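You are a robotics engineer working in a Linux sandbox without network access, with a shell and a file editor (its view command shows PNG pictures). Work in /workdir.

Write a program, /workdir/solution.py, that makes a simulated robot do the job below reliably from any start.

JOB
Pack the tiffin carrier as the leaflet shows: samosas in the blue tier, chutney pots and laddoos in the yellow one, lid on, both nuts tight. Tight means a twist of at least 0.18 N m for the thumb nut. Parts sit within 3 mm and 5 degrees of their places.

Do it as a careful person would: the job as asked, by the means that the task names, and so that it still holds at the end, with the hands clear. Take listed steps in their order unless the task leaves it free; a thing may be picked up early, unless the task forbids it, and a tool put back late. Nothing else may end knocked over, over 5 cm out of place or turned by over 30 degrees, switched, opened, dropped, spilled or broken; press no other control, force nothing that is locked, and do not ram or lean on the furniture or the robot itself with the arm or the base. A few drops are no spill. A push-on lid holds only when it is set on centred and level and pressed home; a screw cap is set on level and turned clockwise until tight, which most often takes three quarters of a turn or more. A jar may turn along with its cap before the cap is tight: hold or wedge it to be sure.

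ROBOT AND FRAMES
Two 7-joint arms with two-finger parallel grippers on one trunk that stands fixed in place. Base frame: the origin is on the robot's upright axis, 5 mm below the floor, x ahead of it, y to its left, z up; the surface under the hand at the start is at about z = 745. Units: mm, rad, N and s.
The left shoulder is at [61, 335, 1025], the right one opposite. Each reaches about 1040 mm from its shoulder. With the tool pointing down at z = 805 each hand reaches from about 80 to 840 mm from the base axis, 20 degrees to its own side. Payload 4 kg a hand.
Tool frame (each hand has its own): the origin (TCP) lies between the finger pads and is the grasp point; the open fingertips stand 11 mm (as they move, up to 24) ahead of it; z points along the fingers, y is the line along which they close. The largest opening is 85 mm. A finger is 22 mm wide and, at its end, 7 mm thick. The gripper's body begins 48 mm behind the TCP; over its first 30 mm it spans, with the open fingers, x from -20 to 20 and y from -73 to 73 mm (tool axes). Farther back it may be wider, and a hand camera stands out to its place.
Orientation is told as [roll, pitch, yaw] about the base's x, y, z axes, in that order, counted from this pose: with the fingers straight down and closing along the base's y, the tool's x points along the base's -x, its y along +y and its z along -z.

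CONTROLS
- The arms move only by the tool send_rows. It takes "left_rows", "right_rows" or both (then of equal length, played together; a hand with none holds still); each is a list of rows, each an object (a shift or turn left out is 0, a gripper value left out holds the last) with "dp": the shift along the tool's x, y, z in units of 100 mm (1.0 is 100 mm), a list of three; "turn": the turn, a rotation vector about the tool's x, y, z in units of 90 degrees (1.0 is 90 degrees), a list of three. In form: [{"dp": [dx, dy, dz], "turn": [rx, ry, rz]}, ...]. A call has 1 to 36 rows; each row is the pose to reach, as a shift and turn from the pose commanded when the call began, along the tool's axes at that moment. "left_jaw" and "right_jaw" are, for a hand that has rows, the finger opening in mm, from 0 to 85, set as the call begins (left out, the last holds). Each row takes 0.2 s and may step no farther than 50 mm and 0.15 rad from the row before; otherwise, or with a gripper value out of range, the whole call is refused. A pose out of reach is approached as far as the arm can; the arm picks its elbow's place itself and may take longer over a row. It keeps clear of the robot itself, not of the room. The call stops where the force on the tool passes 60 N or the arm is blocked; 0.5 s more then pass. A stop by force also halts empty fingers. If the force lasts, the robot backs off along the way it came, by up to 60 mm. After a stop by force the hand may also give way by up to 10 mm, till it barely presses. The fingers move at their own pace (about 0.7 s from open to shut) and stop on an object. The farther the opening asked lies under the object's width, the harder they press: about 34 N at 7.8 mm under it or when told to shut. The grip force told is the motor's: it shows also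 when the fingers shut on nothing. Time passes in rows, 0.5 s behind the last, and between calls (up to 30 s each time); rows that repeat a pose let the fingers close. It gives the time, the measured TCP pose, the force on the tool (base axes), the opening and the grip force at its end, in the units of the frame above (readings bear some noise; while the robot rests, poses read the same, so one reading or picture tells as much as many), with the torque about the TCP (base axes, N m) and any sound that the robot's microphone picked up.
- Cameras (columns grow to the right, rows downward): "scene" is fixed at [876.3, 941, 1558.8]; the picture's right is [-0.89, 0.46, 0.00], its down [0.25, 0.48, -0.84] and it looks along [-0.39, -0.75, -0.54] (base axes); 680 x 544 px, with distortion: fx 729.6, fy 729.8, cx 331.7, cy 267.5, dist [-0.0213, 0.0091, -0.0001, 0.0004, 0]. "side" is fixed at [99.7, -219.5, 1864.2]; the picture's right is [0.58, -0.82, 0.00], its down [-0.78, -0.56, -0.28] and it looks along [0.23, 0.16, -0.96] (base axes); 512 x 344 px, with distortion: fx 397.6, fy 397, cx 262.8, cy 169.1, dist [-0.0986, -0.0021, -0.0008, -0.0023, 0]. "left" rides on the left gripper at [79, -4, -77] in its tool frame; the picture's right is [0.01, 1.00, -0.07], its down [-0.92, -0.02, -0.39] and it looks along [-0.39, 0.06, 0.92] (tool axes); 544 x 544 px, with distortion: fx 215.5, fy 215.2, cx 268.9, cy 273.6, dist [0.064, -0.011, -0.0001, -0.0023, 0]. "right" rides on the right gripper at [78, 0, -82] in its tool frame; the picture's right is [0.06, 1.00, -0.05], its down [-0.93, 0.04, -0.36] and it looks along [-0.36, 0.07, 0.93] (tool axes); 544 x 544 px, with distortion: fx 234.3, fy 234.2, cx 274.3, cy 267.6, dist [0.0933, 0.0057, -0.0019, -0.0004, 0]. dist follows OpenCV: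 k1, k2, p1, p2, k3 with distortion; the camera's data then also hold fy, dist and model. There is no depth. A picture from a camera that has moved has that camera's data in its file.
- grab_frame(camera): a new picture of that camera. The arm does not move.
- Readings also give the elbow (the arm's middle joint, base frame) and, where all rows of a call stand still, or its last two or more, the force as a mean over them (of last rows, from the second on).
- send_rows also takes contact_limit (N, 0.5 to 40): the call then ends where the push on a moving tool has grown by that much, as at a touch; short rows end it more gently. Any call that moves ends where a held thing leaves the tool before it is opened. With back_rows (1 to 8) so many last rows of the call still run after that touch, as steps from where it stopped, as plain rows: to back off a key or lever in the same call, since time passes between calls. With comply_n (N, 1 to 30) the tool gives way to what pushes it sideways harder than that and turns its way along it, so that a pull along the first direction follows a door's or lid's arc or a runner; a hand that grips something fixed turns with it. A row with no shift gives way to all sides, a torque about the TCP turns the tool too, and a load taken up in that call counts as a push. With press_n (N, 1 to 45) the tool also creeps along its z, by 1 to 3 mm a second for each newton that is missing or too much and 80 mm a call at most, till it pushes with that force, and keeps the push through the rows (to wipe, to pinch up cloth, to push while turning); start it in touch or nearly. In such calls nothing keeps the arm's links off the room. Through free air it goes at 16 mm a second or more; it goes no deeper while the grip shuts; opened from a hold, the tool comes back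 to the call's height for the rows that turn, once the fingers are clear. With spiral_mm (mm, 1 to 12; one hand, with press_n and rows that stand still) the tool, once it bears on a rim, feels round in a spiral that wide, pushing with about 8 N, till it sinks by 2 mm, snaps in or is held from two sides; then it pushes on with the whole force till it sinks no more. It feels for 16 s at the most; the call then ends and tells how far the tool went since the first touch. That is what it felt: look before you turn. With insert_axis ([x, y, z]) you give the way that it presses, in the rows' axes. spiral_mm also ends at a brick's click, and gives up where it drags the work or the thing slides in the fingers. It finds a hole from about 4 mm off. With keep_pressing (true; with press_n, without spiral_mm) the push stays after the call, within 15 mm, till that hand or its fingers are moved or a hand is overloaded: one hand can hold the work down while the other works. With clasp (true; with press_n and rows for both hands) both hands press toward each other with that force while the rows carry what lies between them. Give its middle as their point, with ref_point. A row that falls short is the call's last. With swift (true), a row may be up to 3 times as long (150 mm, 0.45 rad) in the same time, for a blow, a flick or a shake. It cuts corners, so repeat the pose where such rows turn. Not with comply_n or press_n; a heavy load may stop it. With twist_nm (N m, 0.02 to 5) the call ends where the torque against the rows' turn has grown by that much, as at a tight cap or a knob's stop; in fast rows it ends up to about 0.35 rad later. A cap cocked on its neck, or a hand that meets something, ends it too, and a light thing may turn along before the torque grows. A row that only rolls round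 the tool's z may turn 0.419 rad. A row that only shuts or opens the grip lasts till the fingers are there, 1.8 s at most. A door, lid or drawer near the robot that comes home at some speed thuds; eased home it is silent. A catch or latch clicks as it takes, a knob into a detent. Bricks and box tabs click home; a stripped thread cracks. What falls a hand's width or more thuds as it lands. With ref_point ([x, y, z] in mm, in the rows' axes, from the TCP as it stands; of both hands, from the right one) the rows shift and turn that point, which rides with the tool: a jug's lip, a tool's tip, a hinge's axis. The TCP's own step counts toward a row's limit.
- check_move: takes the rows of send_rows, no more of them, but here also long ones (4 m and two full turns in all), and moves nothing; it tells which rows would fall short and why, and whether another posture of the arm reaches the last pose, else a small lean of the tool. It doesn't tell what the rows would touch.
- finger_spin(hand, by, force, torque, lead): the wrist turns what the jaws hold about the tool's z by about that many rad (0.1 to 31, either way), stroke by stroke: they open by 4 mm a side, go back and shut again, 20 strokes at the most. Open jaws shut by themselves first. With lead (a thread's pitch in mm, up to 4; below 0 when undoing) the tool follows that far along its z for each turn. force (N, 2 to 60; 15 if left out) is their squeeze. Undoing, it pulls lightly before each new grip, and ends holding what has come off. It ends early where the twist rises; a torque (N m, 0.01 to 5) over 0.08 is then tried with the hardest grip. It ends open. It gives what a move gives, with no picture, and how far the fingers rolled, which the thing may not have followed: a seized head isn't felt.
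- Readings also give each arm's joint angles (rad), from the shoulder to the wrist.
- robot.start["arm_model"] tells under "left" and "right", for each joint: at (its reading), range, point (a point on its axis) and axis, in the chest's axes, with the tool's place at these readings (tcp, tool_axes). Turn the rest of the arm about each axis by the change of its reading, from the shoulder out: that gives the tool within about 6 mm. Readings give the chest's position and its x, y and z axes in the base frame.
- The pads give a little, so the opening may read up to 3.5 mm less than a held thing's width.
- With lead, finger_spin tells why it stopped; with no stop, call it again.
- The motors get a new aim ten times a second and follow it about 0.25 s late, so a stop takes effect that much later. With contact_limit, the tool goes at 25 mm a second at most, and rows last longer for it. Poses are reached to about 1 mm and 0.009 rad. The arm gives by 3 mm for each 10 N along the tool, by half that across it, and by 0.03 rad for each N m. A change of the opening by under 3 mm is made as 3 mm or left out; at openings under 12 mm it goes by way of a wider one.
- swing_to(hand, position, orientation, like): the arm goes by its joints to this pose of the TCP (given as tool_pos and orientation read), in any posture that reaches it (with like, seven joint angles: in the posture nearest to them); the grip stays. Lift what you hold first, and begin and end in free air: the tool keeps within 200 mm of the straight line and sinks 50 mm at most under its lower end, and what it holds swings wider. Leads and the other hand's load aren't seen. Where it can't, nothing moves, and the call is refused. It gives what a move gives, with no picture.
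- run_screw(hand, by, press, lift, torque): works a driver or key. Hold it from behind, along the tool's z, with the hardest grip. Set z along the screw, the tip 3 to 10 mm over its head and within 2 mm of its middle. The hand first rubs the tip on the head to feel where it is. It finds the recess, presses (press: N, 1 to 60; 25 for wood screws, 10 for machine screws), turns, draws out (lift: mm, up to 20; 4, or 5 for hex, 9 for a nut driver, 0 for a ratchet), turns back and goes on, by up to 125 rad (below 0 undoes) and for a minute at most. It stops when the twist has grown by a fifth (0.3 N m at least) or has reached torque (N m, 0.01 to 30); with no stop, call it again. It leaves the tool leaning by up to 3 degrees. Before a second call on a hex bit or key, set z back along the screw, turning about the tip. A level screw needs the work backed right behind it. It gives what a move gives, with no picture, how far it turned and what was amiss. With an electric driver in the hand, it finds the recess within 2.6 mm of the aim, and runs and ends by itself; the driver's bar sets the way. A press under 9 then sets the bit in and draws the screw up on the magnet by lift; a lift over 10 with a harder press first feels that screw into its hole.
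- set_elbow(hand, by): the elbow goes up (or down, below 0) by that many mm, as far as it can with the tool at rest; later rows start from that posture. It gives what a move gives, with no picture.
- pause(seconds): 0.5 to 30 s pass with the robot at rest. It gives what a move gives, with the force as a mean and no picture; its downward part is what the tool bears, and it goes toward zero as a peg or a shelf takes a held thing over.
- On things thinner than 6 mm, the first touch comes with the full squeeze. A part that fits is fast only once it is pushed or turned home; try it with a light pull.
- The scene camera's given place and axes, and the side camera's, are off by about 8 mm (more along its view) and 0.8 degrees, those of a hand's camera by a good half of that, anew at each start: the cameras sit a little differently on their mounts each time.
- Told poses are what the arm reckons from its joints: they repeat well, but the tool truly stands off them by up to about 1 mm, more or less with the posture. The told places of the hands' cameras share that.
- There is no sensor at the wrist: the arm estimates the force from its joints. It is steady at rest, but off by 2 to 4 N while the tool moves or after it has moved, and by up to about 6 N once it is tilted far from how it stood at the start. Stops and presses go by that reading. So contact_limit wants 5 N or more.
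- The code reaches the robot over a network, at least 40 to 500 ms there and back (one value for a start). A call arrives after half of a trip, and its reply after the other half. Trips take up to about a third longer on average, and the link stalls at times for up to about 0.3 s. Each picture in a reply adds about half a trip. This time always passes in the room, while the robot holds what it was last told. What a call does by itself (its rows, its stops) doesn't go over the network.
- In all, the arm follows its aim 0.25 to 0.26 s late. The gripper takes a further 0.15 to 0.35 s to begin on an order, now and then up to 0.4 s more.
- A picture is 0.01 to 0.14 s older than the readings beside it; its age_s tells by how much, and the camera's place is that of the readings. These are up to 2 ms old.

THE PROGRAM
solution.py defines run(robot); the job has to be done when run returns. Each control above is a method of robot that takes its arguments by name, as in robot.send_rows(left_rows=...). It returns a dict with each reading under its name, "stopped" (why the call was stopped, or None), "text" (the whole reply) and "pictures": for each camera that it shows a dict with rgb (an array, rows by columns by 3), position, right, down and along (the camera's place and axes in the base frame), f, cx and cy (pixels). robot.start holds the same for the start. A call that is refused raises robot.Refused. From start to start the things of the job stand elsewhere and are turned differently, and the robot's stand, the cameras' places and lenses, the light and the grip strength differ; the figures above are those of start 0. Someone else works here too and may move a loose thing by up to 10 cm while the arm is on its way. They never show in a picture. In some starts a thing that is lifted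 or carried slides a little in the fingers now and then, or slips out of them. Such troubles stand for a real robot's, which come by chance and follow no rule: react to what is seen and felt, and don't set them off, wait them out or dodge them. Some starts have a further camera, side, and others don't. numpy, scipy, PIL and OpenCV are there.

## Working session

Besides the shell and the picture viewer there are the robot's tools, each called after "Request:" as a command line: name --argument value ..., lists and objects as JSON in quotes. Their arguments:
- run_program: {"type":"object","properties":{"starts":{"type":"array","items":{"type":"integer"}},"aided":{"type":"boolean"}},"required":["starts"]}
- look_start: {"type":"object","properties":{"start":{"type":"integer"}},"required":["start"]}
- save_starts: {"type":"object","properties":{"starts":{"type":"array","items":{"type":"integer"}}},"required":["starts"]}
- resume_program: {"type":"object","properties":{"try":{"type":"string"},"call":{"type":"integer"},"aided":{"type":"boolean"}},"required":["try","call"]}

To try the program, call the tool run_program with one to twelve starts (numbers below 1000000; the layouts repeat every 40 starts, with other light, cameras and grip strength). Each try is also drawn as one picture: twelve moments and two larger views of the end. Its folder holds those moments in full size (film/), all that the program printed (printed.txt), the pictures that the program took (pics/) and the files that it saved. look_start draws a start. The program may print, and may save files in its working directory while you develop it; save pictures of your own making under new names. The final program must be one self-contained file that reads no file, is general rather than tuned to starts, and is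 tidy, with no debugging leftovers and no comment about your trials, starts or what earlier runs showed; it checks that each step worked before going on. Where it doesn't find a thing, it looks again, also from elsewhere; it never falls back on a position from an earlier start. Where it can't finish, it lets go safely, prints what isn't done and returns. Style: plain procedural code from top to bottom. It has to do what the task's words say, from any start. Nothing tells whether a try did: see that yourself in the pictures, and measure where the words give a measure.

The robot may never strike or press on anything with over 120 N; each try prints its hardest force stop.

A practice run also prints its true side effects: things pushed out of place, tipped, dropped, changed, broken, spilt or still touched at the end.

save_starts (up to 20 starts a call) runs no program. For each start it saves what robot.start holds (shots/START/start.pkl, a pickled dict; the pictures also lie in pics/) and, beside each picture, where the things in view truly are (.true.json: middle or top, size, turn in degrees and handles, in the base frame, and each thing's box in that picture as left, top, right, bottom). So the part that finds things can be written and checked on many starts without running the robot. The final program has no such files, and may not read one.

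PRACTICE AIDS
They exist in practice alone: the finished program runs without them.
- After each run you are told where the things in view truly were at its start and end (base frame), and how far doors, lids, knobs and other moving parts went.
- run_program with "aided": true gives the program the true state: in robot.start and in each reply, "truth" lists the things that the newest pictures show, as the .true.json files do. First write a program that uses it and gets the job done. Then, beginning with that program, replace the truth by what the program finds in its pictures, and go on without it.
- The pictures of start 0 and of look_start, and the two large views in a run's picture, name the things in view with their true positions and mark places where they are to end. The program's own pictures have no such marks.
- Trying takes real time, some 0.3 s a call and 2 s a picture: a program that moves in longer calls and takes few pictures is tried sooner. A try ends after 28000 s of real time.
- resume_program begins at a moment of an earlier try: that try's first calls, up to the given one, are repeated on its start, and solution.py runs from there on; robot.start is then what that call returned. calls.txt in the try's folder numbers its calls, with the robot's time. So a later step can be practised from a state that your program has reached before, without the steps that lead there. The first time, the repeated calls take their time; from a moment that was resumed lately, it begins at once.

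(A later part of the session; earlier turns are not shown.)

```bash
cd /workdir && cat src/f_job.py
```

```text
# ---------------------------------------------------------------- taking and setting down

TWO_VIEWS = ((0.1, -0.28), (0.1, 0.28))


def holds(hand, grip):
    """Whether the thing is in the hand: a firm grip is felt, a light one is checked in a picture."""
    if grip.name not in DELICATE:
        return squeeze(hand) > 3 and max(1.5, grip.width - 6) < opening(hand) < grip.width + 6
    fit_in_hand(hand, [picture(hand)])
    return state.held.score > 0.4


def mean_squeeze(hand, count):
    forces = []
    for _ in range(count):
        send(hand, [state.aim[hand]])
        forces.append(squeeze(hand))
    return np.mean(forces)


def close_lightly(hand, jaw, stroke=3.4):
    """Closes to an opening by about the shortest stroke that the jaws make. Gives their force."""
    set_jaw(hand, jaw + stroke)
    set_jaw(hand, jaw)
    return mean_squeeze(hand, 4)


def lift_gently(hand, width):
    """Closes farther and farther till a delicate thing stays gripped just off the ground. Gives the pose of closing.

    Asked for a millimetre less than a thing's width, the jaws would crush it. They land up to half a millimetre off
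    what is asked, so an opening at which they touch is tried, with changing strokes, till they land on its tight side.
    """
    needed = 0.45
    for jaw in width - np.arange(0.25, 2, 0.15):
        forces, slips = [], 0
        while not forces or (np.mean(forces) > 0.15 and len(forces) < 16 and slips < 2):
            forces.append(close_lightly(hand, jaw, 3.4 + 0.6 * (len(forces) // 3 % 2)))
            if forces[-1] > np.clip(0.45 + opening(hand) - jaw, 0.25, 0.9):
                pose = measured(hand)
                move_by(hand, 6 * UP, step=6)
                if mean_squeeze(hand, 7) > needed:
                    return pose
                move_by(hand, -6 * UP, step=2)
                if forces[-1] > 1.3:
                    return None
                needed, slips = max(needed - 0.04, 0.27), slips + 1
    return None


def close_on(hand, grip):
    """Shuts the jaws, as hard as the thing bears. Gives the tool's pose in which they met it, or None."""
    if grip.name in DELICATE:
        return lift_gently(hand, grip.width)
    set_jaw(hand, grip.width - 4 if grip.name == "nut" else 0)
    return measured(hand) if holds(hand, grip) else None


def pick_up(thing, way):
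    """Looks at a thing once more and takes it. Tells whether it is in the hand."""
    hand, grip = way.hand, way.grip
    lever, axes = grip.p - middle(thing), thing.R
    view = straightened(grip.R)
    sides = sorted((-0.42, 0.42), key=lambda s: abs(apart(view_place(thing.p, view, 0.05, s), SHOULDER[hand]) - 450))
    slopes = [(0.1, 0.6 * s) for s in sides] if thing.kind in LARGE else [(0.05, sides[0])]
    pics = pictures_of(hand, middle(thing), slopes, view)
    above = grip.p - grip.R[:, 2] * (75 if thing.kind == "frame" else 55)
    if not travel(hand, above, grip.R, grip.take):
        return False
    pics.append(picture(hand))
    if not locate(thing, pics) or agreement(thing, pics[-1:], 2) < 0.4:
        if not locate(thing, pics[-1:]) and not locate(thing, look_round(hand, thing.p)):
            forget(thing)
        return False
    check_neighbours(thing, pics)
    thing.packed = in_place(thing)
    turn = rotation_vector(thing.R @ axes.T) if SHAPES[thing.kind].period else axes @ lean_of(thing.R[:, 2] @ axes)
    p, R = middle(thing) + rotation(turn) @ lever, rotation(turn) @ grip.R
    moved = norm(p - grip.p) > 6 or norm(turn) > (0.09 if SHAPES[thing.kind].period else 0.25)
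    if thing.packed or moved or clearance(p, R, grip.width, grip.take, obstacles(thing, p)) < -1:
        return False
    move(hand, p - 32 * R[:, 2], R)
    if move(hand, p, step=3.5, contact_limit=6):
        blocked = norm(measured(hand)[0] - p) > 4
        move_by(hand, -R[:, 2] * (40 if blocked else 1.5))
        if blocked:
            return False
    closed = close_on(hand, grip)
    if closed is not None:
        offset = (p - closed[0]) @ closed[1] * [0 if grip.name == "cross" else 1, 0, 1]
        state.held, state.in_hand = thing, ((thing.p - p) @ R + offset, R.T @ thing.R)
        ground = make_thing("board", np.r_[thing.p[:2], lowest(thing)], spin(bearing(thing.R[:, 0])))
        way.origin = make_place(ground, (0, 0, 0))
        if tilt(thing) < 0.05 and lowest(thing) < state.board + 3:
            state.vacated = [make_place(ground, (0, 0, 0), yaw=0.0)] if thing.kind in LARGE else []
        levelling = -lean_of(thing.R[:, 2]) * (thing.kind in LARGE and tilt(thing) < 0.2)
        move(hand, state.aim[hand][0] + 30 * UP, rotation(levelling) @ state.aim[hand][1], step=8)
        return still_held(hand, grip)
    set_jaw(hand, grip.take)
    move_by(hand, -R[:, 2] * 40)
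    return False


def look_round(hand, p):
    """Wide pictures of the surroundings of a place."""
    pics = []
    for amount in (1.5, 3.0, 4.5):
        outward = (p - SHOULDER[hand]) * [1, 1, 0]
        q = SHOULDER[hand] + outward * np.clip(norm(outward), 320, 620) / norm(outward)
        q[2] = cruise_height() + 50
        if travel(hand, q, wound(hand, q, amount)):
            pics.append(picture(hand))
    return pics


def still_held(hand, grip):
    """Whether the thing is still in the hand. If it has slipped out, looks for it below.

    Food may not stand out from what lies behind it, so it gets a second look with the wrist turned.
    """
    thing = state.held
    p, R = follow_hand(hand)
    if holds(hand, grip):
        return True
    above = np.r_[p[:2], max(p[2], cruise_height())]
    if grip.name in DELICATE:
        travel(hand, above, spin(1.4 * SIDE[hand] * np.sign(2.9 - winding(hand, p, R))) @ R)
        if holds(hand, grip):
            travel(hand, p, R)
            return True
    state.held = None
    move(hand, above, jaw=grip.take)
    find_fallen(hand, thing)
    return False


def find_fallen(hand, thing):
    """Looks round the place where a thing was lost, on the board and on the carrier; forgets it if it isn't there."""
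    state.fallen.add(thing.kind)
    pics = look_round(hand, thing.p)
    for height in (0, 25, 50, 75, 95):
        thing.p[2] = state.board + height
        if locate(thing, pics):
            thing.packed = in_place(thing)
            return
    forget(thing)
    detect_leaning(thing.kind, pics)


def fit_in_hand(hand, pics):
    """Measures how the held thing sits in the fingers; the last picture is from the present pose."""
    thing = state.held
    p, R = follow_hand(hand)
    views = [SimpleNamespace(**{**vars(pics[-1]), "image": pic.image}) for pic in pics]
    steady, slid = (make_thing(thing.kind, thing.p, thing.R) for _ in range(2))
    fit([steady], views, (2.5, 1.5, 1, 1), shift=(1, 1, 0.1), turning=0.02,
        tipping=0.02 if thing.kind in LARGE else 1e-4)
    fit([slid], views, (10, 7, 4, 2.5, 1.5, 1), shift=(5, 5, 1), turning=0.1,
        tipping=1e-4 if thing.kind == "laddoo" else 0.03)
    steady.score, slid.score = (agreement(t, views, 0.8) for t in (steady, slid))
    best = slid if slid.score > max(steady.score + 0.15, 0.55) else steady
    thing.p, thing.R, thing.score = best.p, best.R, best.score
    state.in_hand = (thing.p - p) @ R, R.T @ thing.R


def follow_hand(hand):
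    """Updates the held thing's pose from the tool's, which it gives."""
    p, R = measured(hand)
    state.held.p, state.held.R = p + R @ state.in_hand[0], R @ state.in_hand[1]
    return p, R


def tool_at_place(way):
    """The tool's pose that has the held thing in its place."""
    offset, axes = state.in_hand
    place, R = way.place, way.R
    lean = lean_of(R @ axes[:, 2])
    if norm(lean) < 0.4:
        R = rotation(-lean) @ R
    if place.yaw is not None:
        turn = bearing(place.anchor.R[:, 0]) + place.yaw - bearing(R @ axes[:, 0])
        R = spin(wrap(turn, SHAPES[state.held.kind].period)) @ R
    placed = make_thing(state.held.kind, at(place.anchor, place.local), R @ axes)
    return placed.p - R @ offset + (placed.p[2] - lowest(placed)) * UP, R


def let_go(hand, grip):
    _, R = follow_hand(hand)
    state.held = None
    set_jaw(hand, grip.release)
    move_by(hand, -R[:, 2] * 24, step=8)


def lower_to_rest(hand):
    """Lowers the held thing where it is, until something bears it."""
    follow_hand(hand)
    move_by(hand, (state.board - BOARD_THICKNESS - lowest(state.held)) * UP, step=3, contact_limit=5)


def set_down(way):
    """Sets the held thing on the board, or else back where it came from. Tells whether it was held until then."""
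    hand, thing = way.hand, state.held
    for attempt in range(4):
        if attempt == 2:
            way.place, way.R = way.origin, way.grip.R
        p, R = tool_at_place(way)
        there = travel(hand, p + 45 * UP, R)
        if not still_held(hand, way.grip):
            return False
        if there:
            fit_in_hand(hand, [picture(hand)])
            p, R = tool_at_place(way)
            if not move(hand, p + 4 * UP, R, step=5, contact_limit=7):
                move(hand, p, step=1, contact_limit=5)
            break
    else:
        lower_to_rest(hand)
    let_go(hand, way.grip)
    if not locate(thing, pictures_of(hand, middle(thing), TWO_VIEWS, straightened(R))):
        find_fallen(hand, thing)
    return True


def height_above(hand, p):
    return measured(hand)[0][2] - p[2]


def feel_in(way, p, R, entry):
    """Lowers a part over the rods, trying round about where it comes to rest on their tips.

    entry is how far above its place it would come to rest then. Tells whether it went in.
    """
    hand = way.hand
    lever = ROD_SPAN if state.held.kind in LARGE else 0.0
    for attempt in range(14):
        offset = 0.8 * np.sqrt(attempt) * heading(2.4 * attempt)
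        twist = 0.006 * (0, 0, 1, -1)[attempt % 4] * (attempt > 5)
        settle(hand, p + offset + (entry + 4) * UP, spin(twist) @ R, lever)
        move_by(hand, -(height_above(hand, p) - entry + 5) * UP, step=1, contact_limit=5)
        if not holds(hand, way.grip):
            return False
        if height_above(hand, p) < entry - 3.2:
            if entry > 12:
                move_by(hand, -(height_above(hand, p) - 4) * UP, step=3, contact_limit=9)
            move_by(hand, -(height_above(hand, p) + 1.5) * UP, step=1, contact_limit=6)
            if height_above(hand, p) < 5.5:
                return True
        move_by(hand, (entry + 5 - height_above(hand, p)) * UP, step=6)
    return False


def put_into_carrier(way):
    """Brings the held thing to its place in the carrier. Tells whether it was let go there."""
    hand, thing = way.hand, state.held
    top = state.stack[-1]
    large = thing.kind in LARGE
    pics = pictures_of(hand, middle(top), [(-0.2, 0)] if large else TWO_VIEWS, way.R)
    if not still_held(hand, way.grip) or not pics:
        return False
    fit_in_hand(hand, pics)
    blank_out(pics[-1], at(thing, outer_points(thing.kind) * [1.03, 1.03, 1]))
    for pic in pics:
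        pic.free = pics[-1].free
    if not (agreement(top, pics, 2, details=False, in_sight=0.05) > 0.4 if large else locate_carrier(pics)):
        state.carrier_lost = True
        return False
    entry = state.scale * {"samosa": 13, "laddoo": 13, "pot": 8.9, "nut": 7.8}.get(
        thing.kind, ROD_TOP - SEAT.get(thing.kind, 0) - EAR_UNDERSIDE.get(thing.kind, 0))
    p, R = tool_at_place(way)
    there = travel(hand, p + (entry + 12) * UP, R)
    if not still_held(hand, way.grip) or not there:
        return False
    p, R = tool_at_place(way)
    if thing.kind in DELICATE:
        p = p + min(drop_height(p, R, way.grip, obstacles(thing, p)), 14) * UP
        settle(hand, p + 11 * UP, R, 20)
        move_by(hand, -height_above(hand, p) * UP, step=1.5, contact_limit=5)
    elif not feel_in(way, p, R, entry):
        still_held(hand, way.grip)
        return False
    let_go(hand, way.grip)
    if thing.kind in SOFT:
        thing.p[2] = at(top, TIER_FLOOR * UP)[2]
    return True


def nudge(thing, way):
    """Slides food that lies in its quarter into its exact place. Tells whether it is there."""
    hand = way.hand
    if not travel(hand, way.p + 30 * UP, way.R, way.width + 6):
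        return False
    if agreement(thing, [picture(hand)], 2) > 0.4:
        settle(hand, way.p + 9 * UP, way.R, 20)
        if not move_by(hand, -height_above(hand, way.p) * UP, step=1.5, contact_limit=5):
            for jaw in way.width - np.arange(0, 8, 0.3):
                force = close_lightly(hand, jaw)
                if force > 0.4 or (force > 0.15 and opening(hand) > jaw + 0.65):
                    break
            for gain in (1.0, 0.8, 0.6):
                move(hand, state.aim[hand][0] + gain * (way.goal[0] - measured(hand)[0]), way.goal[1], step=1)
            set_jaw(hand, opening(hand) + 4)
        move_by(hand, 24 * UP, step=6)
    inspect(hand)
    return thing.packed


def push(thing, way):
    """Pushes food that can't be gripped in its tier towards its place. Tells whether it is there."""
    hand = way.hand
    if not travel(hand, way.p + 35 * UP, way.R, 0):
        return False
    if not move(hand, way.p, step=2, contact_limit=5):
        move_by(hand, way.shift, step=1.5, contact_limit=5)
        move_by(hand, -2 * way.shift / norm(way.shift))
    move_by(hand, 35 * UP, step=6)
    inspect(hand)
    return thing.packed


def shift_aside(thing, *choices):
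    """Moves a thing to a spot on the board, from the first of these lists that allows it. Tells whether it is there."""
    way = next(filter(None, (plan(thing, places) for places in choices)), None)
    return way is not None and pick_up(thing, way) and set_down(way)


# ---------------------------------------------------------------- the steps of the job

LEAFLET = {"blue": "the blue tier on the frame", "samosa": "the samosas in the blue tier",
           "yellow": "the yellow tier on the blue one", "pot": "the chutney pots in the yellow tier",
           "laddoo": "the laddoos in the yellow tier", "lid": "the lid on", "nut": "the nuts on their rods"}


def places_for(kind):
    """Where the leaflet shows such things."""
    if kind in LARGE:
        return [make_place(the("frame"), SEAT[kind] * UP, yaw=0.0)]
    if kind == "nut":
        return [make_place(the("frame"), (side * ROD_SPAN, 0, SEAT["nut"] + 6)) for side in (-1, 1)]
    angles = np.radians({"samosa": (45, 135, 225, 315), "pot": (45, 225), "laddoo": (135, 315)}[kind])
    points = [QUARTER_RADIUS[kind] * heading(a) + TIER_FLOOR * UP for a in angles]
    if kind == "samosa":
        return [make_place(the("blue"), p, yaw=a) for p, a in zip(points, angles)]
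    return [make_place(the("yellow"), p, closing=a + np.pi / 2) for p, a in zip(points, angles)]


def off_place(thing, place):
    return norm(thing.p - at(place.anchor, place.local))


def sits_in(thing, place):
    """Whether a thing is in its place, within the job's limits less a margin for measuring; a nut, on its rod."""
    goal = at(place.anchor, place.local)
    if thing.kind == "nut":
        return apart(middle(thing), goal) < 5 and -14 < lowest(thing) - goal[2] < 6
    turn = 0 if place.yaw is None else wrap(bearing(thing.R[:, 0]) - bearing(place.anchor.R[:, 0]) - place.yaw,
                                            SHAPES[thing.kind].period)
    share = np.clip(0.65 + 0.07 * (thing.tries + thing.packed), 0.72, 1.0)
    high = 2.1 * share if thing.kind == "laddoo" else 3.5
    angle = max(abs(turn), 0.7 * tilt(thing))
    centred = apart(thing.p, goal) < 3 * share ** 1.5
    return centred and -3.5 < thing.p[2] - goal[2] < high and angle < np.radians(5) * share


def in_place(thing):
    """Whether a small thing sits in one of its places on the carrier as it now stands."""
    due = bool(state.stack) and thing.kind in CONTENTS[state.stack[-1].kind]
    return due and any(sits_in(thing, place) for place in places_for(thing.kind))


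def look_at_carrier(hand, R=None):
    """Takes close pictures of the carrier and finds it in them; searches if it is gone. Gives the pictures."""
    for _ in range(3):
        before = state.stack[-1].p
        pics = pictures_of(hand, middle(state.stack[-1]), TWO_VIEWS, R)
        if locate_carrier(pics):
            if apart(before, state.stack[-1].p) < 15:
                state.carrier_lost = False
                return pics
        elif not locate_carrier(look_round(hand, before)):
            locate_carrier(survey("left") + survey("right"))
    return []


def inspect_part(hand, part):
    """Looks whether a tier or the lid sits in its place, and notes it if so."""
    pics = pictures_of(hand, middle(part), TWO_VIEWS)
    if locate(part, pics):
        frame = make_thing("frame", np.r_[part.p[:2], the("frame").p[2]], spin(bearing(part.R[:, 0])))
        on_the_rods = apart(frame.p, the("frame").p) < 8 and abs(frame.R[:, 0] @ the("frame").R[:, 1]) < 0.08
        if on_the_rods and sits_in(part, make_place(frame, SEAT[part.kind] * UP, 0.0)):
            part.packed, part.R = True, frame.R
            state.stack.append(part)
            locate_carrier(pics)


def inspect(hand, R=None):
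    """Looks into the carrier and notes which of the things in view sit in their places. Tells whether it was seen."""
    pics = look_at_carrier(hand, R)
    kinds = CONTENTS[state.stack[-1].kind]
    for thing in [t for t in state.things if t.kind in kinds and apart(t.p, the("frame").p) < 100]:
        if locate(thing, pics):
            thing.packed = in_place(thing)
        elif pics and (not thing.packed or (thing.kind in SOFT and agreement(thing, pics, 2) < 0.3)):
            thing.packed = False
            find_fallen(hand, thing)
    return bool(pics)


def nearest_hand(p):
    return min(HANDS, key=lambda hand: apart(SHOULDER[hand], p))


def check_lie(thing):
    """Looks closely at food that may lie on the wrong face: a laddoo that stands too high, or a pot after a fall."""
    if thing.kind == "laddoo" and (tilt(thing) > 0.05 or not -2.5 < off_floor(thing) < 1.3):
        pics = views_round(thing)
        if locate(thing, pics):
            find_lie(thing, pics)
    if thing.kind == "pot" and "pot" in state.fallen:
        pics = views_round(thing)
        if locate(thing, pics):
            find_pot_lid(thing, pics)


def open_steps():
    """The kinds of things that are still to be packed, in the leaflet's order."""
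    return [kind for kind in LEAFLET if sum(t.packed for t in state.things if t.kind == kind) < COUNT[kind]]


def pack(kind):
    """Packs things of a kind till all are in place or an earlier step needs mending. False if it is stuck."""
    state.setbacks = 0
    dead_ends = []
    for _ in range(4 * COUNT[kind] + 14):
        if state.carrier_lost:
            look_at_carrier(nearest_hand(the("frame").p))
        if open_steps()[:1] != [kind]:
            return True
        loose = [t for t in state.things if t.kind == kind and not t.packed]
        if not loose:
            unseen = missing(kind)
            if not search(kind) and missing(kind) == unseen:
                return False
            continue
        loose.sort(key=lambda t: apart(t.p, the("frame").p))
        thing = loose[state.setbacks // 4 % len(loose)]
        state.setbacks = 0 if advance(thing, dead_ends) else state.setbacks + 1
        if state.setbacks % 4 == 3 and apart(thing.p, the("frame").p) > 100:
            state.doubted.append(thing)
            forget(thing)
            search(kind)
    return False


def advance(thing, dead_ends):
    """Packs a thing, or else sets it down nearer upright or within better reach. Tells whether that worked."""
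    check_lie(thing)
    others = [t for t in state.things if t.kind == thing.kind and t is not thing]
    places = [place for place in places_for(thing.kind) if all(off_place(t, place) > 25 for t in others)]
    distance = apart(thing.p, the("frame").p)
    if in_carrier(thing):
        return mend(thing, places)
    if thing.kind in LARGE and (distance < 140 or tilt(thing) > 0.2):
        if distance < 8:
            inspect_part(nearest_hand(thing.p), thing)
        return thing.packed or shift_aside(thing, free_spots(thing) + state.vacated)
    if tilt(thing) < 0.08:
        way = plan(thing, places)
        if way is not None:
            return carry_in(thing, way)
        dead_ends.append(thing.p)
    goals = [at(place.anchor, place.local) for place in places]
    able = [hand for hand in HANDS if any(hand == nearest_hand(p) or apart(p, SHOULDER[hand]) < 670 for p in goals)]
    return shift_aside(thing, free_spots(thing, avoid=dead_ends, hands=able), free_spots(thing, avoid=dead_ends))


def mend(thing, places):
    """Slides, takes out again or pushes food that lies amiss in its tier. Tells whether that worked."""
    place = min(places, key=lambda place: off_place(thing, place))
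    if thing.kind in SOFT and off_place(thing, place) < 14 and tilt(thing) < 0.2 and abs(off_floor(thing)) < 4:
        way = plan_nudge(thing, place)
        if way is not None:
            thing.tries += 1
            return nudge(thing, way)
    way = plan(thing, free_spots(thing))
    if way is None and thing.kind == "laddoo":
        ball = turned(thing, -lean_of(thing.R[:, 2]))
        thing.p, thing.R = ball.p, ball.R
        way = plan(thing, free_spots(thing))
    if way is not None and state.setbacks % 4 < 3:
        return pick_up(thing, way) and set_down(way)
    way = plan_push(thing, place)
    return way is not None and push(thing, way)


def carry_in(thing, way):
    """Takes a thing, puts it into the carrier and checks it there. If it won't go in, sets it down again.

    Before a tier or the lid covers food, that is checked once more.
    """
    if thing.kind in LARGE and not (inspect(way.hand, way.R) and open_steps()[0] == thing.kind):
        return False
    if not pick_up(thing, way):
        return False
    if put_into_carrier(way):
        thing.tries += 1
        if thing.kind in LARGE:
            inspect_part(way.hand, thing)
        else:
            inspect(way.hand)
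    elif state.held is not None:
        way.place, way.R = way.origin, way.grip.R
        set_down(way)
    return thing.packed


def handy(frame, limit):
    """Whether both hands reach all over the frame, and each has a rod on its own side."""
    rods = sorted(at(frame, [(-ROD_SPAN, 0, 0), (ROD_SPAN, 0, 0)]), key=lambda p: -p[1])
    return (stretch(frame.p) < limit and abs(frame.R[0, 0]) < 0.6
            and all(apart(rod, SHOULDER[hand]) < limit + 25 for rod, hand in zip(rods, HANDS)))


def in_the_way(frame):
    """The things that a frame in this pose, with the tiers on it, would touch or nearly touch."""
    edge = at(frame, np.vstack([lathe([(TIER_RADIUS, 0), (45, 0), (15, 0)], sides=24), box((-97, 97), (-9, 9), (0,))]))
    return [t for t in state.things
            if t.kind != "frame" and apart(t.p, frame.p) < 230 and distance_to(t, edge).min() < 10]


def effort_to_reach(goal):
    """A cost for bringing the frame into this pose and clearing the way for it."""
    frame = the("frame")
    turn = wrap(bearing(goal.R[:, 0]) - bearing(frame.R[:, 0]), np.pi)
    return apart(goal.p, frame.p) + 30 * abs(turn) + sum(500 if t.kind in LARGE else 70 for t in in_the_way(goal))


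def set_up_frame():
    """Makes sure that the frame stands where both hands can work on it; moves it no more than it must."""
    state.setbacks = 0
    for _ in range(12):
        if missing("frame") and not search("frame"):
            return False
        frame = the("frame")
        if handy(frame, 655):
            frame.packed = True
            state.stack = [frame]
            return True
        least = np.clip(wrap(bearing(frame.R[:, 0]) - np.pi / 2, np.pi), -0.5, 0.5)
        options = [make_thing("frame", p, spin(np.pi / 2 + a)) for p in board_grid(20) for a in (least, -0.5, 0, 0.5)]
        goal = min((goal for goal in options if handy(goal, 642)), key=effort_to_reach, default=None)
        if goal is None:
            return False
        blockers = in_the_way(goal)
        if blockers:
            thing = blockers[state.setbacks % len(blockers)]
            done = shift_aside(thing, free_spots(thing, [goal]))
        else:
            done = shift_aside(frame, [spot_on_board(goal.p, bearing(goal.R[:, 0]))])
        state.setbacks = 0 if done else state.setbacks + 1
    return False
```

```bash
cd /workdir && cat src/c_vision.py
```

```text
# ---------------------------------------------------------------- pictures

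def make_picture(hand, data, tool, jaw):
    """A white-balanced picture with its camera and a mask of what the gripper leaves free."""
    image = data["rgb"].astype(np.float32)
    if hand not in state.white:
        pixels = image[:300:4, ::4].reshape(-1, 3) + 1
        state.white[hand] = np.median(pixels / pixels.mean(1, keepdims=True), 0)
    pic = SimpleNamespace(hand=hand, data=data, image=cv2.GaussianBlur(image / state.white[hand], (0, 0), 0.7),
                          free=np.ones(image.shape[:2], np.uint8), tcp=tool[0],
                          arm=spin(bearing(tool[0] - SHOULDER[hand])))
    mount_camera(pic)
    p, R = tool
    tip, half = fingertip(jaw), jaw / 2
    for side in (-1, 1):
        finger = np.vstack([box((-12, 12), (half - 0.5, half + 9), (tip + 2,)),
                            box((-14, 14), (half - 0.5, half + 17), (tip - 40,))])
        link = np.vstack([box((-16, 16), (half + 8, half + 32), (tip - 34,)), box((-20, 20), (5, 85), (-55,))])
        for piece in (finger, link):
            blank_out(pic, p + (piece * [1, side, 1]) @ R.T)
    pic.free[int(project(pic, p + R @ [0, 0, -28])[1]):] = 0
    pic.free[:4] = pic.free[:, :4] = pic.free[:, -4:] = 0
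    return pic


def mount_camera(pic):
    """Sets the camera's place: the told one, corrected for the errors of its mount and of the arm."""
    mount_shift, mount_turn, arm_shift, arm_turn = state.correction[pic.hand]
    told = np.array([pic.data["right"], pic.data["down"], pic.data["along"]], float)
    sag = rotation(pic.arm @ arm_turn)
    pic.position = pic.tcp + arm_shift + sag @ (pic.data["position"] + mount_shift @ told - pic.tcp)
    pic.axes = rotation(mount_turn).T @ told @ sag.T


def project(pic, points):
    q = (points - pic.position) @ pic.axes.T
    depth = np.maximum(q[..., 2], 0.4 * norm(q[..., :2]) + 1e-6)
    x, y = q[..., 0] / depth, q[..., 1] / depth
    k1, k2, p1, p2, k3 = pic.data["dist"]
    r = x * x + y * y
    gain = 1 + np.polyval([k3, k2, k1, 0], np.minimum(r, 3.0))
    u = x * gain + 2 * p1 * x * y + p2 * (r + 2 * x * x)
    v = y * gain + p1 * (r + 2 * y * y) + 2 * p2 * x * y
    return np.stack([pic.data["f"] * u + pic.data["cx"], pic.data["fy"] * v + pic.data["cy"]], -1)


def blank_out(pic, points):
    cv2.fillConvexPoly(pic.free, cv2.convexHull(project(pic, points).round().astype(np.int32)), 0)


def sample(image, pixels, interpolation):
    pixels = pixels.astype(np.float32)
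    return cv2.remap(image, pixels[..., 0], pixels[..., 1], interpolation)


def in_view(pic, points):
    rays = points - pic.position
    free = sample(pic.free, np.array(project(pic, points), ndmin=3), cv2.INTER_NEAREST).reshape(points.shape[:-1])
    return (free > 0) & (rays @ pic.axes[2] > 0.55 * norm(rays))


def hidden_by(cover, pic, points):
    """Which points a tier's wall or the lid hides from the camera."""
    height = SHAPES[cover.kind].height
    q = (points - cover.p) @ cover.R / state.scale
    ray = (pic.position - points) @ cover.R
    ray = ray[:, :2] / np.maximum(ray[:, 2:], 1)
    low, high = np.maximum(-q[:, 2], 0), height - q[:, 2]
    nearest = np.clip(-(q[:, :2] * ray).sum(1) / ((ray * ray).sum(1) + 1e-9), low, high)
    behind = norm(q[:, :2] + ray * nearest[:, None]) < TIER_RADIUS - 1
    if cover.kind in TIERS:
        inside = (norm(q[:, :2]) < TIER_INSIDE + 1) & (q[:, 2] > 0)
        behind = np.where(inside, norm(q[:, :2] + ray * high[:, None]) > TIER_INSIDE - 1, behind)
    return behind & (high > 0.5)


# ---------------------------------------------------------------- fitting shapes to edges

def outline(thing, pic):
    """The visible points of a thing's outlines, their outward normals in the picture and their parts."""
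    points, normals, parts = [], [], []
    for number, (local, _) in enumerate(parts_of(thing)):
        corners = at(thing, local)
        pixels = project(pic, corners)
        i = cv2.convexHull(pixels.astype(np.float32), returnPoints=False)[:, 0]
        j = np.roll(i, -1)
        sides = pixels[j] - pixels[i]
        lengths = norm(sides) + 1e-9
        ends = np.cumsum(lengths)
        count = int(np.clip(ends[-1] / 3, 6 if number else 20, 60 if number else 120))
        along = (np.arange(count) + 0.5) * ends[-1] / count
        k = np.searchsorted(ends, along)
        share = ((ends[k] - along) / lengths[k])[:, None]
        points.append(corners[i[k]] * share + corners[j[k]] * (1 - share))
        normals.append(sides[k, ::-1] * [1, -1] / lengths[k, None])
        parts.append(np.full(count, number))
    points, normals, parts = np.vstack(points), np.vstack(normals), np.concatenate(parts)
    seen = in_view(pic, points)
    for cover in [thing] + [t for t in state.things if t.kind != thing.kind and t is not state.held]:
        if cover.kind in TIERS + ("lid",) and apart(cover.p, thing.p) < 250:
            seen &= ~hidden_by(cover, pic, points)
    return points[seen], normals[seen], parts[seen]


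def find_edges(thing, pic, reach):
    """Looks across the outlines for edges. Gives points, normals, parts, offsets in px and which were found."""
    points, normals, parts = outline(thing, pic)
    if not len(points):
        return points, normals, parts, np.zeros(0), np.zeros(0, bool)
    steps = np.arange(-np.ceil(2 * reach) - 2, np.ceil(2 * reach) + 3) / 2
    profile = sample(pic.image, project(pic, points)[:, None] + steps[:, None] * normals[:, None], cv2.INTER_CUBIC)
    change = profile[:, :-2] - profile[:, 2:]
    strength = norm(change)
    on_its_own_colour = thing.kind in ("samosa", "laddoo", "nut") and any(
        t.kind == "yellow" and apart(t.p, thing.p) < TIER_RADIUS for t in state.things)
    for number, (_, colour) in enumerate(parts_of(thing)):
        if colour is not None and not on_its_own_colour:
            strength[parts == number] = change[parts == number] @ colour
    rows = np.arange(len(points))
    peaks = (strength[:, 1:-1] >= strength[:, :-2]) & (strength[:, 1:-1] >= strength[:, 2:])
    k = np.argmax(strength[:, 1:-1] * peaks * (1 - 0.4 * (steps[2:-2] / steps[-3]) ** 2), 1)
    before, peak, after = strength[rows, k], strength[rows, k + 1], strength[rows, k + 2]
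    found = peaks[rows, k] & (peak > 4.5)
    offsets = steps[k + 2] + found * 0.25 * (before - after) / np.minimum(before - 2 * peak + after, -1e-6)
    return points, normals, parts, offsets, found


def pixels_per_mm(pic, point):
    return pic.data["f"] / max((point - pic.position) @ pic.axes[2], 40)


def shows(pic, thing, share=0.25):
    """Whether a picture has at least this share of a thing's body in view."""
    return in_view(pic, at(thing, SHAPES[thing.kind].parts[0][0])).mean() > share


def edge_equations(thing, pic, reach):
    """The edges' offsets, and how they change with the thing's pose, the scale and the camera's corrections."""
    reach = max(1.5, reach * pixels_per_mm(pic, thing.p))
    points, normals, _, offsets, found = find_edges(thing, pic, reach)
    points, normals = points[found], normals[found]
    slope = ((project(pic, points + 0.1 * np.eye(3)[:, None]) - project(pic, points)) * normals).sum(2).T / 0.1
    jacobian = np.c_[slope, np.cross(points - middle(thing), slope), (slope * (points - thing.p)).sum(1),
                     -slope @ pic.axes.T, -np.cross(points - pic.position, slope) @ pic.axes.T,
                     -slope, -np.cross(points - pic.tcp, slope) @ pic.arm]
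    return jacobian, offsets[found], max(0.4, reach / 4)


def shows_its_turn(thing):
    """Whether a thing looks different when it is turned about the vertical."""
    return SHAPES[thing.kind].period > 0 or (thing.kind != "laddoo" and abs(thing.R[2, 2]) < 0.3)


def fit(things, pics, reaches, shift=(20, 20, 5), tipping=1e-4, turning=0.5, calibrate=False):
    """Moves the things onto their edges, searched for within each of the reaches (mm) in turn.

    shift, tipping and turning say how far the given poses may be off. With calibrate, the parts'
    scale and the cameras' corrections are adjusted too.
    """
    n = 6 * len(things)
    shared = np.r_[0.03, np.tile([4, 4, 8, 0.01, 0.01, 0.01, 0.8, 0.8, 0.8, 0.003, 0.003, 1e-5], 2)]
    own = [[*shift, tipping, tipping, turning if shows_its_turn(t) else 1e-4] for t in things]
    spread = np.r_[np.ravel(own), shared * (1 if calibrate else 1e-6)]
    total = np.zeros(len(spread))
    pairs = [(np.r_[6 * i:6 * i + 6, n, n + 1 + 12 * HANDS.index(pic.hand) + np.arange(12)], t, pic)
             for i, t in enumerate(things) for pic in pics if shows(pic, t)]
    for reach in reaches:
        blocks = [(columns, *edge_equations(t, pic, reach)) for columns, t, pic in pairs]
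        step = np.zeros(len(spread))
        for softening in (3, 2, 1.4, 1, 1):
            lhs, rhs = np.diag(spread ** -2.0), -total / spread ** 2
            for columns, jacobian, offsets, width in blocks:
                weighted = jacobian.T / (1 + ((offsets - jacobian @ step[columns]) / (width * softening)) ** 2)
                weighted /= (2 * width) ** 2
                lhs[np.ix_(columns, columns)] += weighted @ jacobian
                rhs[columns] += weighted @ offsets
            step = spread * np.linalg.solve(lhs * np.outer(spread, spread), rhs * spread)
        total += step
        for thing, change in zip(things, step[:n].reshape(-1, 6)):
            centre = middle(thing) + change[:3]
            thing.R = rotation(change[3:]) @ thing.R
            thing.p = thing.p + centre - middle(thing)
        if calibrate:
            state.scale *= 1 + step[n]
            for hand, change in zip(HANDS, step[n + 1:].reshape(2, 4, 3)):
                state.correction[hand] += change
            for pic in pics:
                mount_camera(pic)


def agreement(thing, pics, slack=0.7, details=True, in_sight=0.25):
    """The share of a thing's visible outlines that lie on edges; its body and its details count alike."""
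    hits, counts = np.zeros(2), np.zeros(2)
    for pic in pics:
        if shows(pic, thing, in_sight):
            width = max(0.8, slack * pixels_per_mm(pic, thing.p))
            _, _, parts, offsets, found = find_edges(thing, pic, 2 * width)
            detail = parts > 0
            hits += np.bincount(detail, found * np.exp(-0.5 * (offsets / width) ** 2), 2)
            counts += np.bincount(detail, minlength=2)
    return (hits / np.maximum(counts, (20, 6)))[:len(SHAPES[thing.kind].parts) if details else 1].mean()


# ---------------------------------------------------------------- finding things

MAP_STEP = 2.0
WORK_MIDDLE, WORK_EXTENT = (550.0, 0.0), (420.0, 680.0)
GOOD_FIT = {"blue": 0.5, "yellow": 0.5, "frame": 0.45, "lid": 0.55, "samosa": 0.6, "pot": 0.55, "laddoo": 0.55,
            "nut": 0.55}
NUT_LIES = [np.pi * heading(0)] + [np.pi / 2 * heading(k * np.pi / 6) for k in range(12)]


def disc(radius, size):
    y, x = np.mgrid[-size:size + 1, -size:size + 1]
    return np.clip(radius - np.hypot(x, y) + 0.5, 0, 1).astype(np.float32)


def likeness(kind, pics, grid):
    """For each point of a level grid, how much it looks like the middle of such a thing."""
    colour = SHAPES[kind].parts[0][1]
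    radius = SHAPES[kind].radius * state.scale / MAP_STEP
    size = int(1.3 * radius) + 6
    total, views = 0, 0
    for pic in pics:
        steepness = (pic.position[2] - grid[..., 2]) / norm(pic.position - grid)
        seen = cv2.erode(in_view(pic, grid).astype(np.float32), np.ones((3, 3))) * steepness ** 8
        top_view = sample(pic.image, project(pic, grid), cv2.INTER_LINEAR)
        if colour is None:
            down, across = np.gradient(top_view.mean(2))
            edge = across + 1j * down
            total = total + seen * edge ** 2 / (np.abs(edge) ** 2 + 9)
        else:
            total = total + seen * np.clip(top_view @ colour / (top_view.max(2) + 15), 0, 0.5) * 2
        views = views + seen
    mean = total / np.maximum(views, 0.02)
    if colour is None:
        y, x = np.mgrid[-size:size + 1, -size:size + 1]
        ring = disc(radius + 1.5, size) - disc(radius - 1.5, size)
        ring = ring / ring.sum() * np.exp(2j * np.arctan2(y, x))
        return 2 * (cv2.filter2D(mean.real, -1, ring.real) + cv2.filter2D(mean.imag, -1, ring.imag))
    inner = disc(radius, size)
    ring = disc(1.3 * radius + 5, size) - disc(1.3 * radius, size)
    return cv2.filter2D(mean, -1, inner / inner.sum() - (kind not in LARGE) * ring / ring.sum())


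def candidates(kind, pics, centre, extent, most):
    """The likeliest places of such things, within extent of a centre and at its height."""
    if not pics:
        return []
    xs, ys = (np.arange(-e, e, MAP_STEP) + c for c, e in zip(centre, extent))
    lift = SHAPES[kind].waist * state.scale
    grid = np.stack(np.broadcast_arrays(xs[None], ys[:, None], centre[2] + lift), -1)
    value = likeness(kind, pics, grid).astype(np.float32)
    peaks = (value >= cv2.dilate(value, np.ones((17, 17)))) & (value > 0.18)
    return (grid[peaks] - lift * UP)[np.argsort(-value[peaks])[:most]]


def nearest_pictures(thing, pics):
    return sorted((pic for pic in pics if shows(pic, thing)), key=lambda pic: norm(pic.position - thing.p))[:6]


def fitted(guess, pics, reaches=(8, 5, 3, 2, 1.5), **leeway):
    """A fitted and scored copy of a guess."""
    thing = make_thing(guess.kind, guess.p, guess.R)
    fit([thing], pics, reaches, **leeway)
    if thing.kind == "frame":
        fit_rods(thing, pics, 20)
    thing.score = agreement(thing, pics)
    return thing


def best_of(things):
    return max(things, key=lambda t: t.score)


def refined(guess, pics):
    """The best fit near a guess. It stands level unless another lie fits clearly better; a laddoo keeps its lie."""
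    kind, known = guess.kind, guess.score > 0
    pics = nearest_pictures(guess, pics)
    upside_down = kind in ("pot", "nut") and guess.R[2, 2] < 0
    level = turned(guess, -lean_of(guess.R[:, 2] * (-1 if upside_down else 1)) * (kind != "laddoo"))
    best = fitted(level, pics)
    if known and kind in SMALL:
        best = best_of([best, fitted(level, pics, (2, 1.5, 1.5))])
    if best.score > 0.88 or (best.score < 0.15 and tilt(guess) < 0.05) or kind in ("frame", "laddoo"):
        return best
    if kind == "nut" and (known or kind in state.fallen):
        other = best_of([fitted(turned(best, lie), pics) for lie in NUT_LIES])
        best = other if other.score > best.score + 0.05 else best
    leaning = fitted(guess if tilt(guess) > 0.05 else best, pics, shift=(20, 20, 20), tipping=0.3)
    return leaning if leaning.score > best.score + 0.08 and tilt(leaning) > 0.04 else best


def fit_rods(frame, pics, leeway):
    """Fits the frame after a fine search over its turn, since one side of a rod looks like the other."""
    turns = np.linspace(-1, 1, 17) * min(leeway, 6) / ROD_SPAN
    guesses = [make_thing("frame", frame.p, spin(a) @ frame.R) for a in turns]
    frame.R = max(guesses, key=lambda t: agreement(t, pics)).R
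    fit([frame], pics, (1.5, 1, 1), shift=(leeway, leeway, leeway), turning=leeway / ROD_SPAN)


def fitted_at(kind, p, pics):
    """Fits a thing that stands near p, turned in any way."""
    period = SHAPES[kind].period
    turns = np.arange(0, period, 0.06 if kind in LARGE else 0.26) if period else [0.0]
    guesses = [make_thing(kind, p, spin(a)) for a in turns]
    near = nearest_pictures(guesses[0], pics)[:3]
    return refined(max(guesses, key=lambda t: agreement(t, near, 2.5)), pics)


def overlaps(a, b):
    """Whether a would fill the same room as b. A small thing may lie in a large one, and any on what is packed."""
    if (a.kind in LARGE) != (b.kind in LARGE):
        small, large = (b, a) if a.kind in LARGE else (a, b)
        distance, height = apart(small.p, large.p), small.p[2] - large.p[2]
        in_wall = large.kind in TIERS and abs(distance - TIER_RADIUS) < 10 and height < 30
        return not small.packed and (in_wall or (distance < TIER_RADIUS and height < -2.5))
    if b.kind in LARGE and b.packed:
        return apart(a.p, b.p) < 50 and a.p[2] < at(b, SHAPES[b.kind].height * UP)[2] - 3.5
    near = apart(middle(a), middle(b)) < 0.7 * (SHAPES[a.kind].radius + SHAPES[b.kind].radius)
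    return near and abs(lowest(a) - lowest(b)) < (12 if b.packed else 25)


def vacant(kind, p, others):
    """Whether these other things leave room for such a thing at p."""
    return not any(overlaps(make_thing(kind, p, np.eye(3)), t) for t in others)


def sightings(kind, pics, centre, extent, most, others):
    """Well-fitting things of a kind, within extent of a centre and at its height, where no others are."""
    found = []
    for p in candidates(kind, pics, centre, extent, most):
        if vacant(kind, p, others):
            thing = fitted_at(kind, p, pics)
            whole = any(shows(pic, thing, 0.7) for pic in pics)
            odd = any(t.kind in TIERS and not t.packed and apart(t.p, thing.p) < TIER_RADIUS for t in others)
            if whole and thing.score > GOOD_FIT[kind] + 0.25 * odd and -16 < lowest(thing) - state.board < 130:
                found.append(thing)
    return [thing for thing in found if not any(overlaps(thing, t) for t in others)]


def credit(thing):
    """How far a sighting is believed: less so where such a thing couldn't be taken before."""
    return thing.score - 0.3 * sum(t.kind == thing.kind and apart(t.p, thing.p) < 15 for t in state.doubted)


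def detect(kinds, pics, height=0.0):
    """Adds to the known things the missing ones of these kinds that the pictures show."""
    centre = np.array([*WORK_MIDDLE, state.board + height])
    found = [thing for kind in kinds if missing(kind)
             for thing in sightings(kind, pics, centre, WORK_EXTENT, 5 if kind in LARGE else 22, state.things)]
    for thing in sorted(found, key=credit, reverse=True):
        if missing(thing.kind) and not any(overlaps(thing, t) for t in state.things):
            state.things.append(thing)


def leaning_at(kind, p, pics):
    """Fits a thing that leans steeply near p, in any way."""
    level = make_thing(kind, p, np.eye(3))
    near = nearest_pictures(level, pics)[:4]
    guesses = [turned(level, angle * heading(a)) for angle in (0.35, 0.8, 1.3) for a in np.arange(6) * np.pi / 3]
    for guess in guesses:
        fit([guess], near, (16, 10, 6, 3), shift=(30, 30, 30), tipping=0.3)
    best = max(guesses, key=lambda t: agreement(t, near, 1.5, details=False))
    guesses = [turned(best, a * best.R[:, 2]) for a in np.arange(0, SHAPES[kind].period + 0.01, 0.06)]
    return refined(max(guesses, key=lambda t: agreement(t, near, 2.5)), pics)


def detect_leaning(kind, pics):
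    """Adds a missing thing that has fallen against something, if the pictures show it."""
    centres = [np.array([*WORK_MIDDLE, state.board + height]) for height in (15, 50, 85)]
    places = [p for centre in centres for p in candidates(kind, pics, centre, WORK_EXTENT, 2 + 2 * COUNT[kind])]
    found = [leaning_at(kind, p, pics) for p in places if vacant(kind, p, state.things)]
    least = GOOD_FIT[kind] + (0.15 if kind in SOFT else 0.05)
    found = [t for t in found if t.score > least and not any(overlaps(t, other) for other in state.things)]
    if found:
        state.things.append(max(found, key=credit))


def locate(thing, pics):
    """Updates a known thing from new pictures, searching round its last place. Tells whether it was seen."""
    found = [refined(thing, pics)]
    if found[0].score < GOOD_FIT[thing.kind] + 0.05:
        carried_along = thing.packed and thing.kind in LARGE
        others = [t for t in state.things
                  if t is not thing and t is not state.held and not (t.packed and carried_along)]
        found += sightings(thing.kind, pics, thing.p, (220, 220), 6, others)
    best = best_of(found)
    if best.score < GOOD_FIT[thing.kind]:
        return False
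    thing.p, thing.R, thing.score = best.p, best.R, best.score
    return True


def missing(kind):
    return COUNT[kind] - sum(t.kind == kind for t in state.things)


# ---------------------------------------------------------------- how laddoos and pots lie

LADDOO_RESTS = np.radians([0, 43, 74, 102, 138, 170])


def off_floor(thing):
    """How high a thing's lowest point is over the nearest surface that could bear it."""
    floors = [at(t, TIER_FLOOR * UP)[2] for t in state.things if t.kind in TIERS and apart(t.p, thing.p) < TIER_INSIDE]
    return min((lowest(thing) - z for z in floors or (state.board, state.board - BOARD_THICKNESS)), key=abs)


def outline_misfit(thing, pics):
    """How far the edges stray from a thing's outline, in mm, whatever its place and size in each picture."""
    errors = []
    for pic in pics:
        scale = pixels_per_mm(pic, thing.p)
        _, normals, _, offsets, found = find_edges(thing, pic, 3.5 * scale)
        if found.sum() > 25:
            terms = np.c_[normals[found], np.ones(found.sum())]
            errors.append(np.abs(offsets[found] - terms @ np.linalg.pinv(terms) @ offsets[found]).mean() / scale)
    return np.mean(errors or [1.0])


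def find_lie(laddoo, pics):
    """Tells from its outlines on which of its faces a laddoo rests, and where its top points."""
    upright = turned(laddoo, -lean_of(laddoo.R[:, 2]))
    options = []
    for angle in LADDOO_RESTS:
        ways = np.linspace(0, 2 * np.pi, int(1 + 24 * np.sin(angle)), endpoint=False)
        best = min((turned(upright, angle * heading(a)) for a in ways), key=lambda t: outline_misfit(t, pics))
        best = min((turned(best, a * UP) for a in np.linspace(-0.15, 0.15, 11)), key=lambda t: outline_misfit(t, pics))
        fit([best], pics, (3, 2, 1.5))
        options.append(best)
    best = min(options, key=lambda t: outline_misfit(t, pics) + 0.025 * min(abs(off_floor(t)), 3))
    laddoo.p, laddoo.R = best.p, best.R


def find_pot_lid(pot, pics):
    """Tells which end of a pot is its lid, which is of a purer green than the cup."""
    points = at(pot, lathe([(8, SHAPES["pot"].height)], sides=8))
    colours = [np.median(sample(pic.image, project(pic, points)[None], cv2.INTER_LINEAR)[0], 0)
               for pic in pics if in_view(pic, points).all()]
    if colours and all(red > 0.7 * green for red, green, _ in colours):
        other_way = refined(make_thing("pot", points.mean(0), pot.R * [1, -1, -1]), pics)
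        pot.p, pot.R = other_way.p, other_way.R
```

```bash
cd /workdir && sed -n 215,373p src/d_motion.py; cat dbg.py
```

```text
def park(hand):
    cross(hand, PARK[hand], wound(hand, PARK[hand], 0.5))
    state.resting.add(hand)


def settle(hand, p, R, lever=0.0):
    """Puts the tool exactly over p. The joints stick a little, so it always comes in from the same side."""
    bias, twist = np.zeros(3), 0.0
    detour = spin(bearing(p - SHOULDER[hand])) @ [0, 4, 5]
    for _ in range(5):
        goal = (p + bias, spin(twist) @ R)
        aside = (goal[0] + detour, spin(0.03) @ goal[1])
        send(hand, line(state.aim[hand], aside, 25) + [aside] + line(aside, goal, 3.5) + [goal])
        p1, R1 = measured(hand)
        error, turn = p - p1, rotation_vector(R @ R1.T)[2]
        if norm(error[:2]) + abs(turn) * lever < 0.45:
            break
        bias, twist = bias + error, twist + turn


# ---------------------------------------------------------------- looking

def picture(hand):
    data = state.robot.grab_frame(camera=hand)["pictures"][hand]
    return make_picture(hand, data, measured(hand), opening(hand))


def view_place(target, R, ahead, aside):
    """The TCP's place at cruise height from which the camera sees the target at these slopes off the tool's axis."""
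    ray = R @ [-ahead, aside, 1]
    offset = R @ CAMERA_MOUNT
    return target - offset + ray * (cruise_height() + offset[2] - target[2]) / ray[2]


def pictures_of(hand, target, slopes, R=None):
    """Pictures of a point from above, one for each pair of slopes, from as near as the arm gets."""
    R = state.aim[hand][1] if R is None else R
    pics = []
    for ahead, aside in slopes:
        p = view_place(target, R, ahead, aside)
        outward = arm_line(hand, p, R) * [1, 1, 0]
        p += outward * (np.clip(norm(outward), 220, 675) / norm(outward) - 1)
        amount = winding(hand, p, R, winding(hand, target, R))
        if travel(hand, p, spin(SIDE[hand] * (np.clip(amount, 0.2, 5.65) - amount)) @ R):
            pics.append(picture(hand))
    return pics


def views_round(thing):
    """Close, slanting pictures of a thing from all round, as far as there is room for the hand."""
    hand = min(HANDS, key=lambda h: abs(apart(thing.p, SHOULDER[h]) - 420))
    points = obstacles(thing, thing.p)
    pics = []
    for amount in np.linspace(0.4, 5.5, 6):
        R = wound(hand, thing.p, amount)
        places = [middle(thing) - R @ [ahead, 0, height] for height in (65, 85, 110, 150) for ahead in (-50, 0, 80)]
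        places = [p for p in places if within_reach(hand, p, R) and clearance(p, R, 70, 70, points) > 8]
        if places and travel(hand, places[0], R, 70):
            pics.append(picture(hand))
    return pics


def survey(hand, shift=(0, 0, 0)):
    """Pictures of one hand's half of the work from high above."""
    pics = []
    for x, y in ((480, 320), (650, 300), (600, 80), (470, 40)):
        p = np.array([x, y * SIDE[hand], 1070.0]) + shift
        if travel(hand, p, wound(hand, p, 0.3), jaw=50):
            pics.append(picture(hand))
    return pics


def calibration_views(hand, target):
    """Pictures with the wrist turned and leaning in many ways, which tell how the camera sits on the hand."""
    pics = []
    outward = bearing(target - SHOULDER[hand])
    for amount, way, lean in ((0.8, 1.9, 0.5), (1.6, 0, 0), (2.8, -1.9, 0.5), (4.0, 1.9, 0.45), (5.0, 0, 0)):
        R = rotation(lean * heading(outward + SIDE[hand] * way + np.pi / 2)) @ wound(hand, target, amount)
        if travel(hand, view_place(target, R, 0.1, 0) - 25 * R[:, 2], R):
            pics.append(picture(hand))
    return pics


def first_look():
    """Calibrates the hand cameras on the coloured things, then finds all things and the board's height."""
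    pics = []
    for hand in HANDS:
        overview = survey(hand)
        for pic in overview:
            detect(TIERS, [pic])
            detect(("pot", "samosa"), [pic])
        depth = np.mean([t.p[0] for t in state.things] or [WORK_MIDDLE[0]])
        target = np.array([np.clip(depth + 30, 440, 560), 75 * SIDE[hand] - 15, state.board])
        pics += overview + calibration_views(hand, target)
    if state.things:
        fit(state.things, pics, (14, 10, 7, 4, 3, 2), calibrate=True)
        state.board = np.median([t.p[2] for t in state.things])
    state.things = []
    detect_all(pics)
    if state.things:
        fit(state.things, pics, (3, 2, 1.5, 1.5), calibrate=True)
        state.board = np.median([t.p[2] for t in state.things])
    state.footings = [t.p[:2] for t in state.things if abs(t.p[2] - state.board) < 3 and tilt(t) < 0.05]
    state.back = max((t.p[0] for t in state.things), default=WORK_MIDDLE[0]) + 45


def detect_all(pics, height=0.0):
    for kinds in (TIERS, ("lid",), ("frame",), SMALL):
        detect(kinds, pics, height)


def search(kind):
    """Looks over the whole work for missing things, from other places each time."""
    pics = []
    for shift in ((0, 0, 0), (-70, 40, -60), (10, -50, 0)):
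        if missing(kind):
            for hand in HANDS:
                pics += survey(hand, shift)
            if state.stack:
                locate_carrier(pics)
            for thing in [t for t in state.things if not t.packed and agreement(t, nearest_pictures(t, pics), 2) < 0.5]:
                forget(thing)
            for height in (0, 25, 50, 75, 95):
                detect_all(pics, height)
            if missing(kind):
                detect_leaning(kind, pics)
    return not missing(kind)


def forget(thing):
    state.things = [t for t in state.things if t is not thing]


def locate_carrier(pics):
    """Finds the carrier by its topmost part, and takes along all that is packed. Tells whether it was seen."""
    top = state.stack[-1]
    p, R = top.p, top.R
    if not locate(top, pics):
        return False
    turn = spin(wrap(bearing(top.R[:, 0]) - bearing(R[:, 0]), np.pi))
    top.R = turn @ R
    for thing in state.things:
        if thing.packed and thing is not top:
            thing.p, thing.R = top.p + turn @ (thing.p - p), turn @ thing.R
    frame = state.stack[0]
    if top is not frame:
        frame.p, frame.R = at(top, -SEAT[top.kind] * UP), top.R
        fit_rods(frame, pics, 0.5)
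    return True


def check_neighbours(thing, pics):
    """Finds anew the things round this one that are no longer where they were."""
    for other in state.things:
        if other is thing or (other.packed and other is not state.stack[-1]) or apart(other.p, thing.p) > 230:
            continue
        clear = [pic for pic in pics if shows(pic, other, 0.7)]
        if clear and agreement(other, clear, 2.5) < 0.45:
            locate_carrier(pics) if other.packed else locate(other, pics)
from dev import *
import dev
from PIL import Image
def load_run(r):
    d=sorted(glob.glob(f'/workdir/runs/{r}*'))[0]; P,S=pickle.load(open(d+'/dbg.pkl','rb')); state.__dict__.update(S)
    fs=sorted((f for f in glob.glob(d+'/pics/*.png') if not f.split('/')[-1].startswith('000_')),key=lambda f:int(f.split('/')[-1].split('_')[0]))
    fs=fs[-len(P):]
    for c,f in zip(P,fs): c['file']=f
    return P
def getpic(P,i,setstate=True):
    c=P[i-1]; c['rgb']=np.array(Image.open(c['file']).convert('RGB'))
    if setstate: state.things,state.held,state.stack=pickle.loads(c['things'])
    return mk(c)
def true_things(c):
    out=[]
    for q in c['truth']:
        k=NAMES.get(q['name'])
        if k:
            p=np.array([*q['centre'][:2],q['foot_top_z'][0]],float); y=np.radians(q['yaw'])
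            if k=='samosa': y+=np.pi/2; p-=5.65*state.scale*heading(y)
            out.append(make_thing(k,p,spin(y)))
    return out
def save(ims,f='/workdir/v/a.png',n=3):
    while len(ims)%n and len(ims)>n: ims.append(ims[0]*0)
    Image.fromarray(np.vstack([np.hstack(ims[i:i+n]) for i in range(0,len(ims),n)])).save(f)
np.set_printoptions(precision=2,suppress=True,linewidth=200)
```

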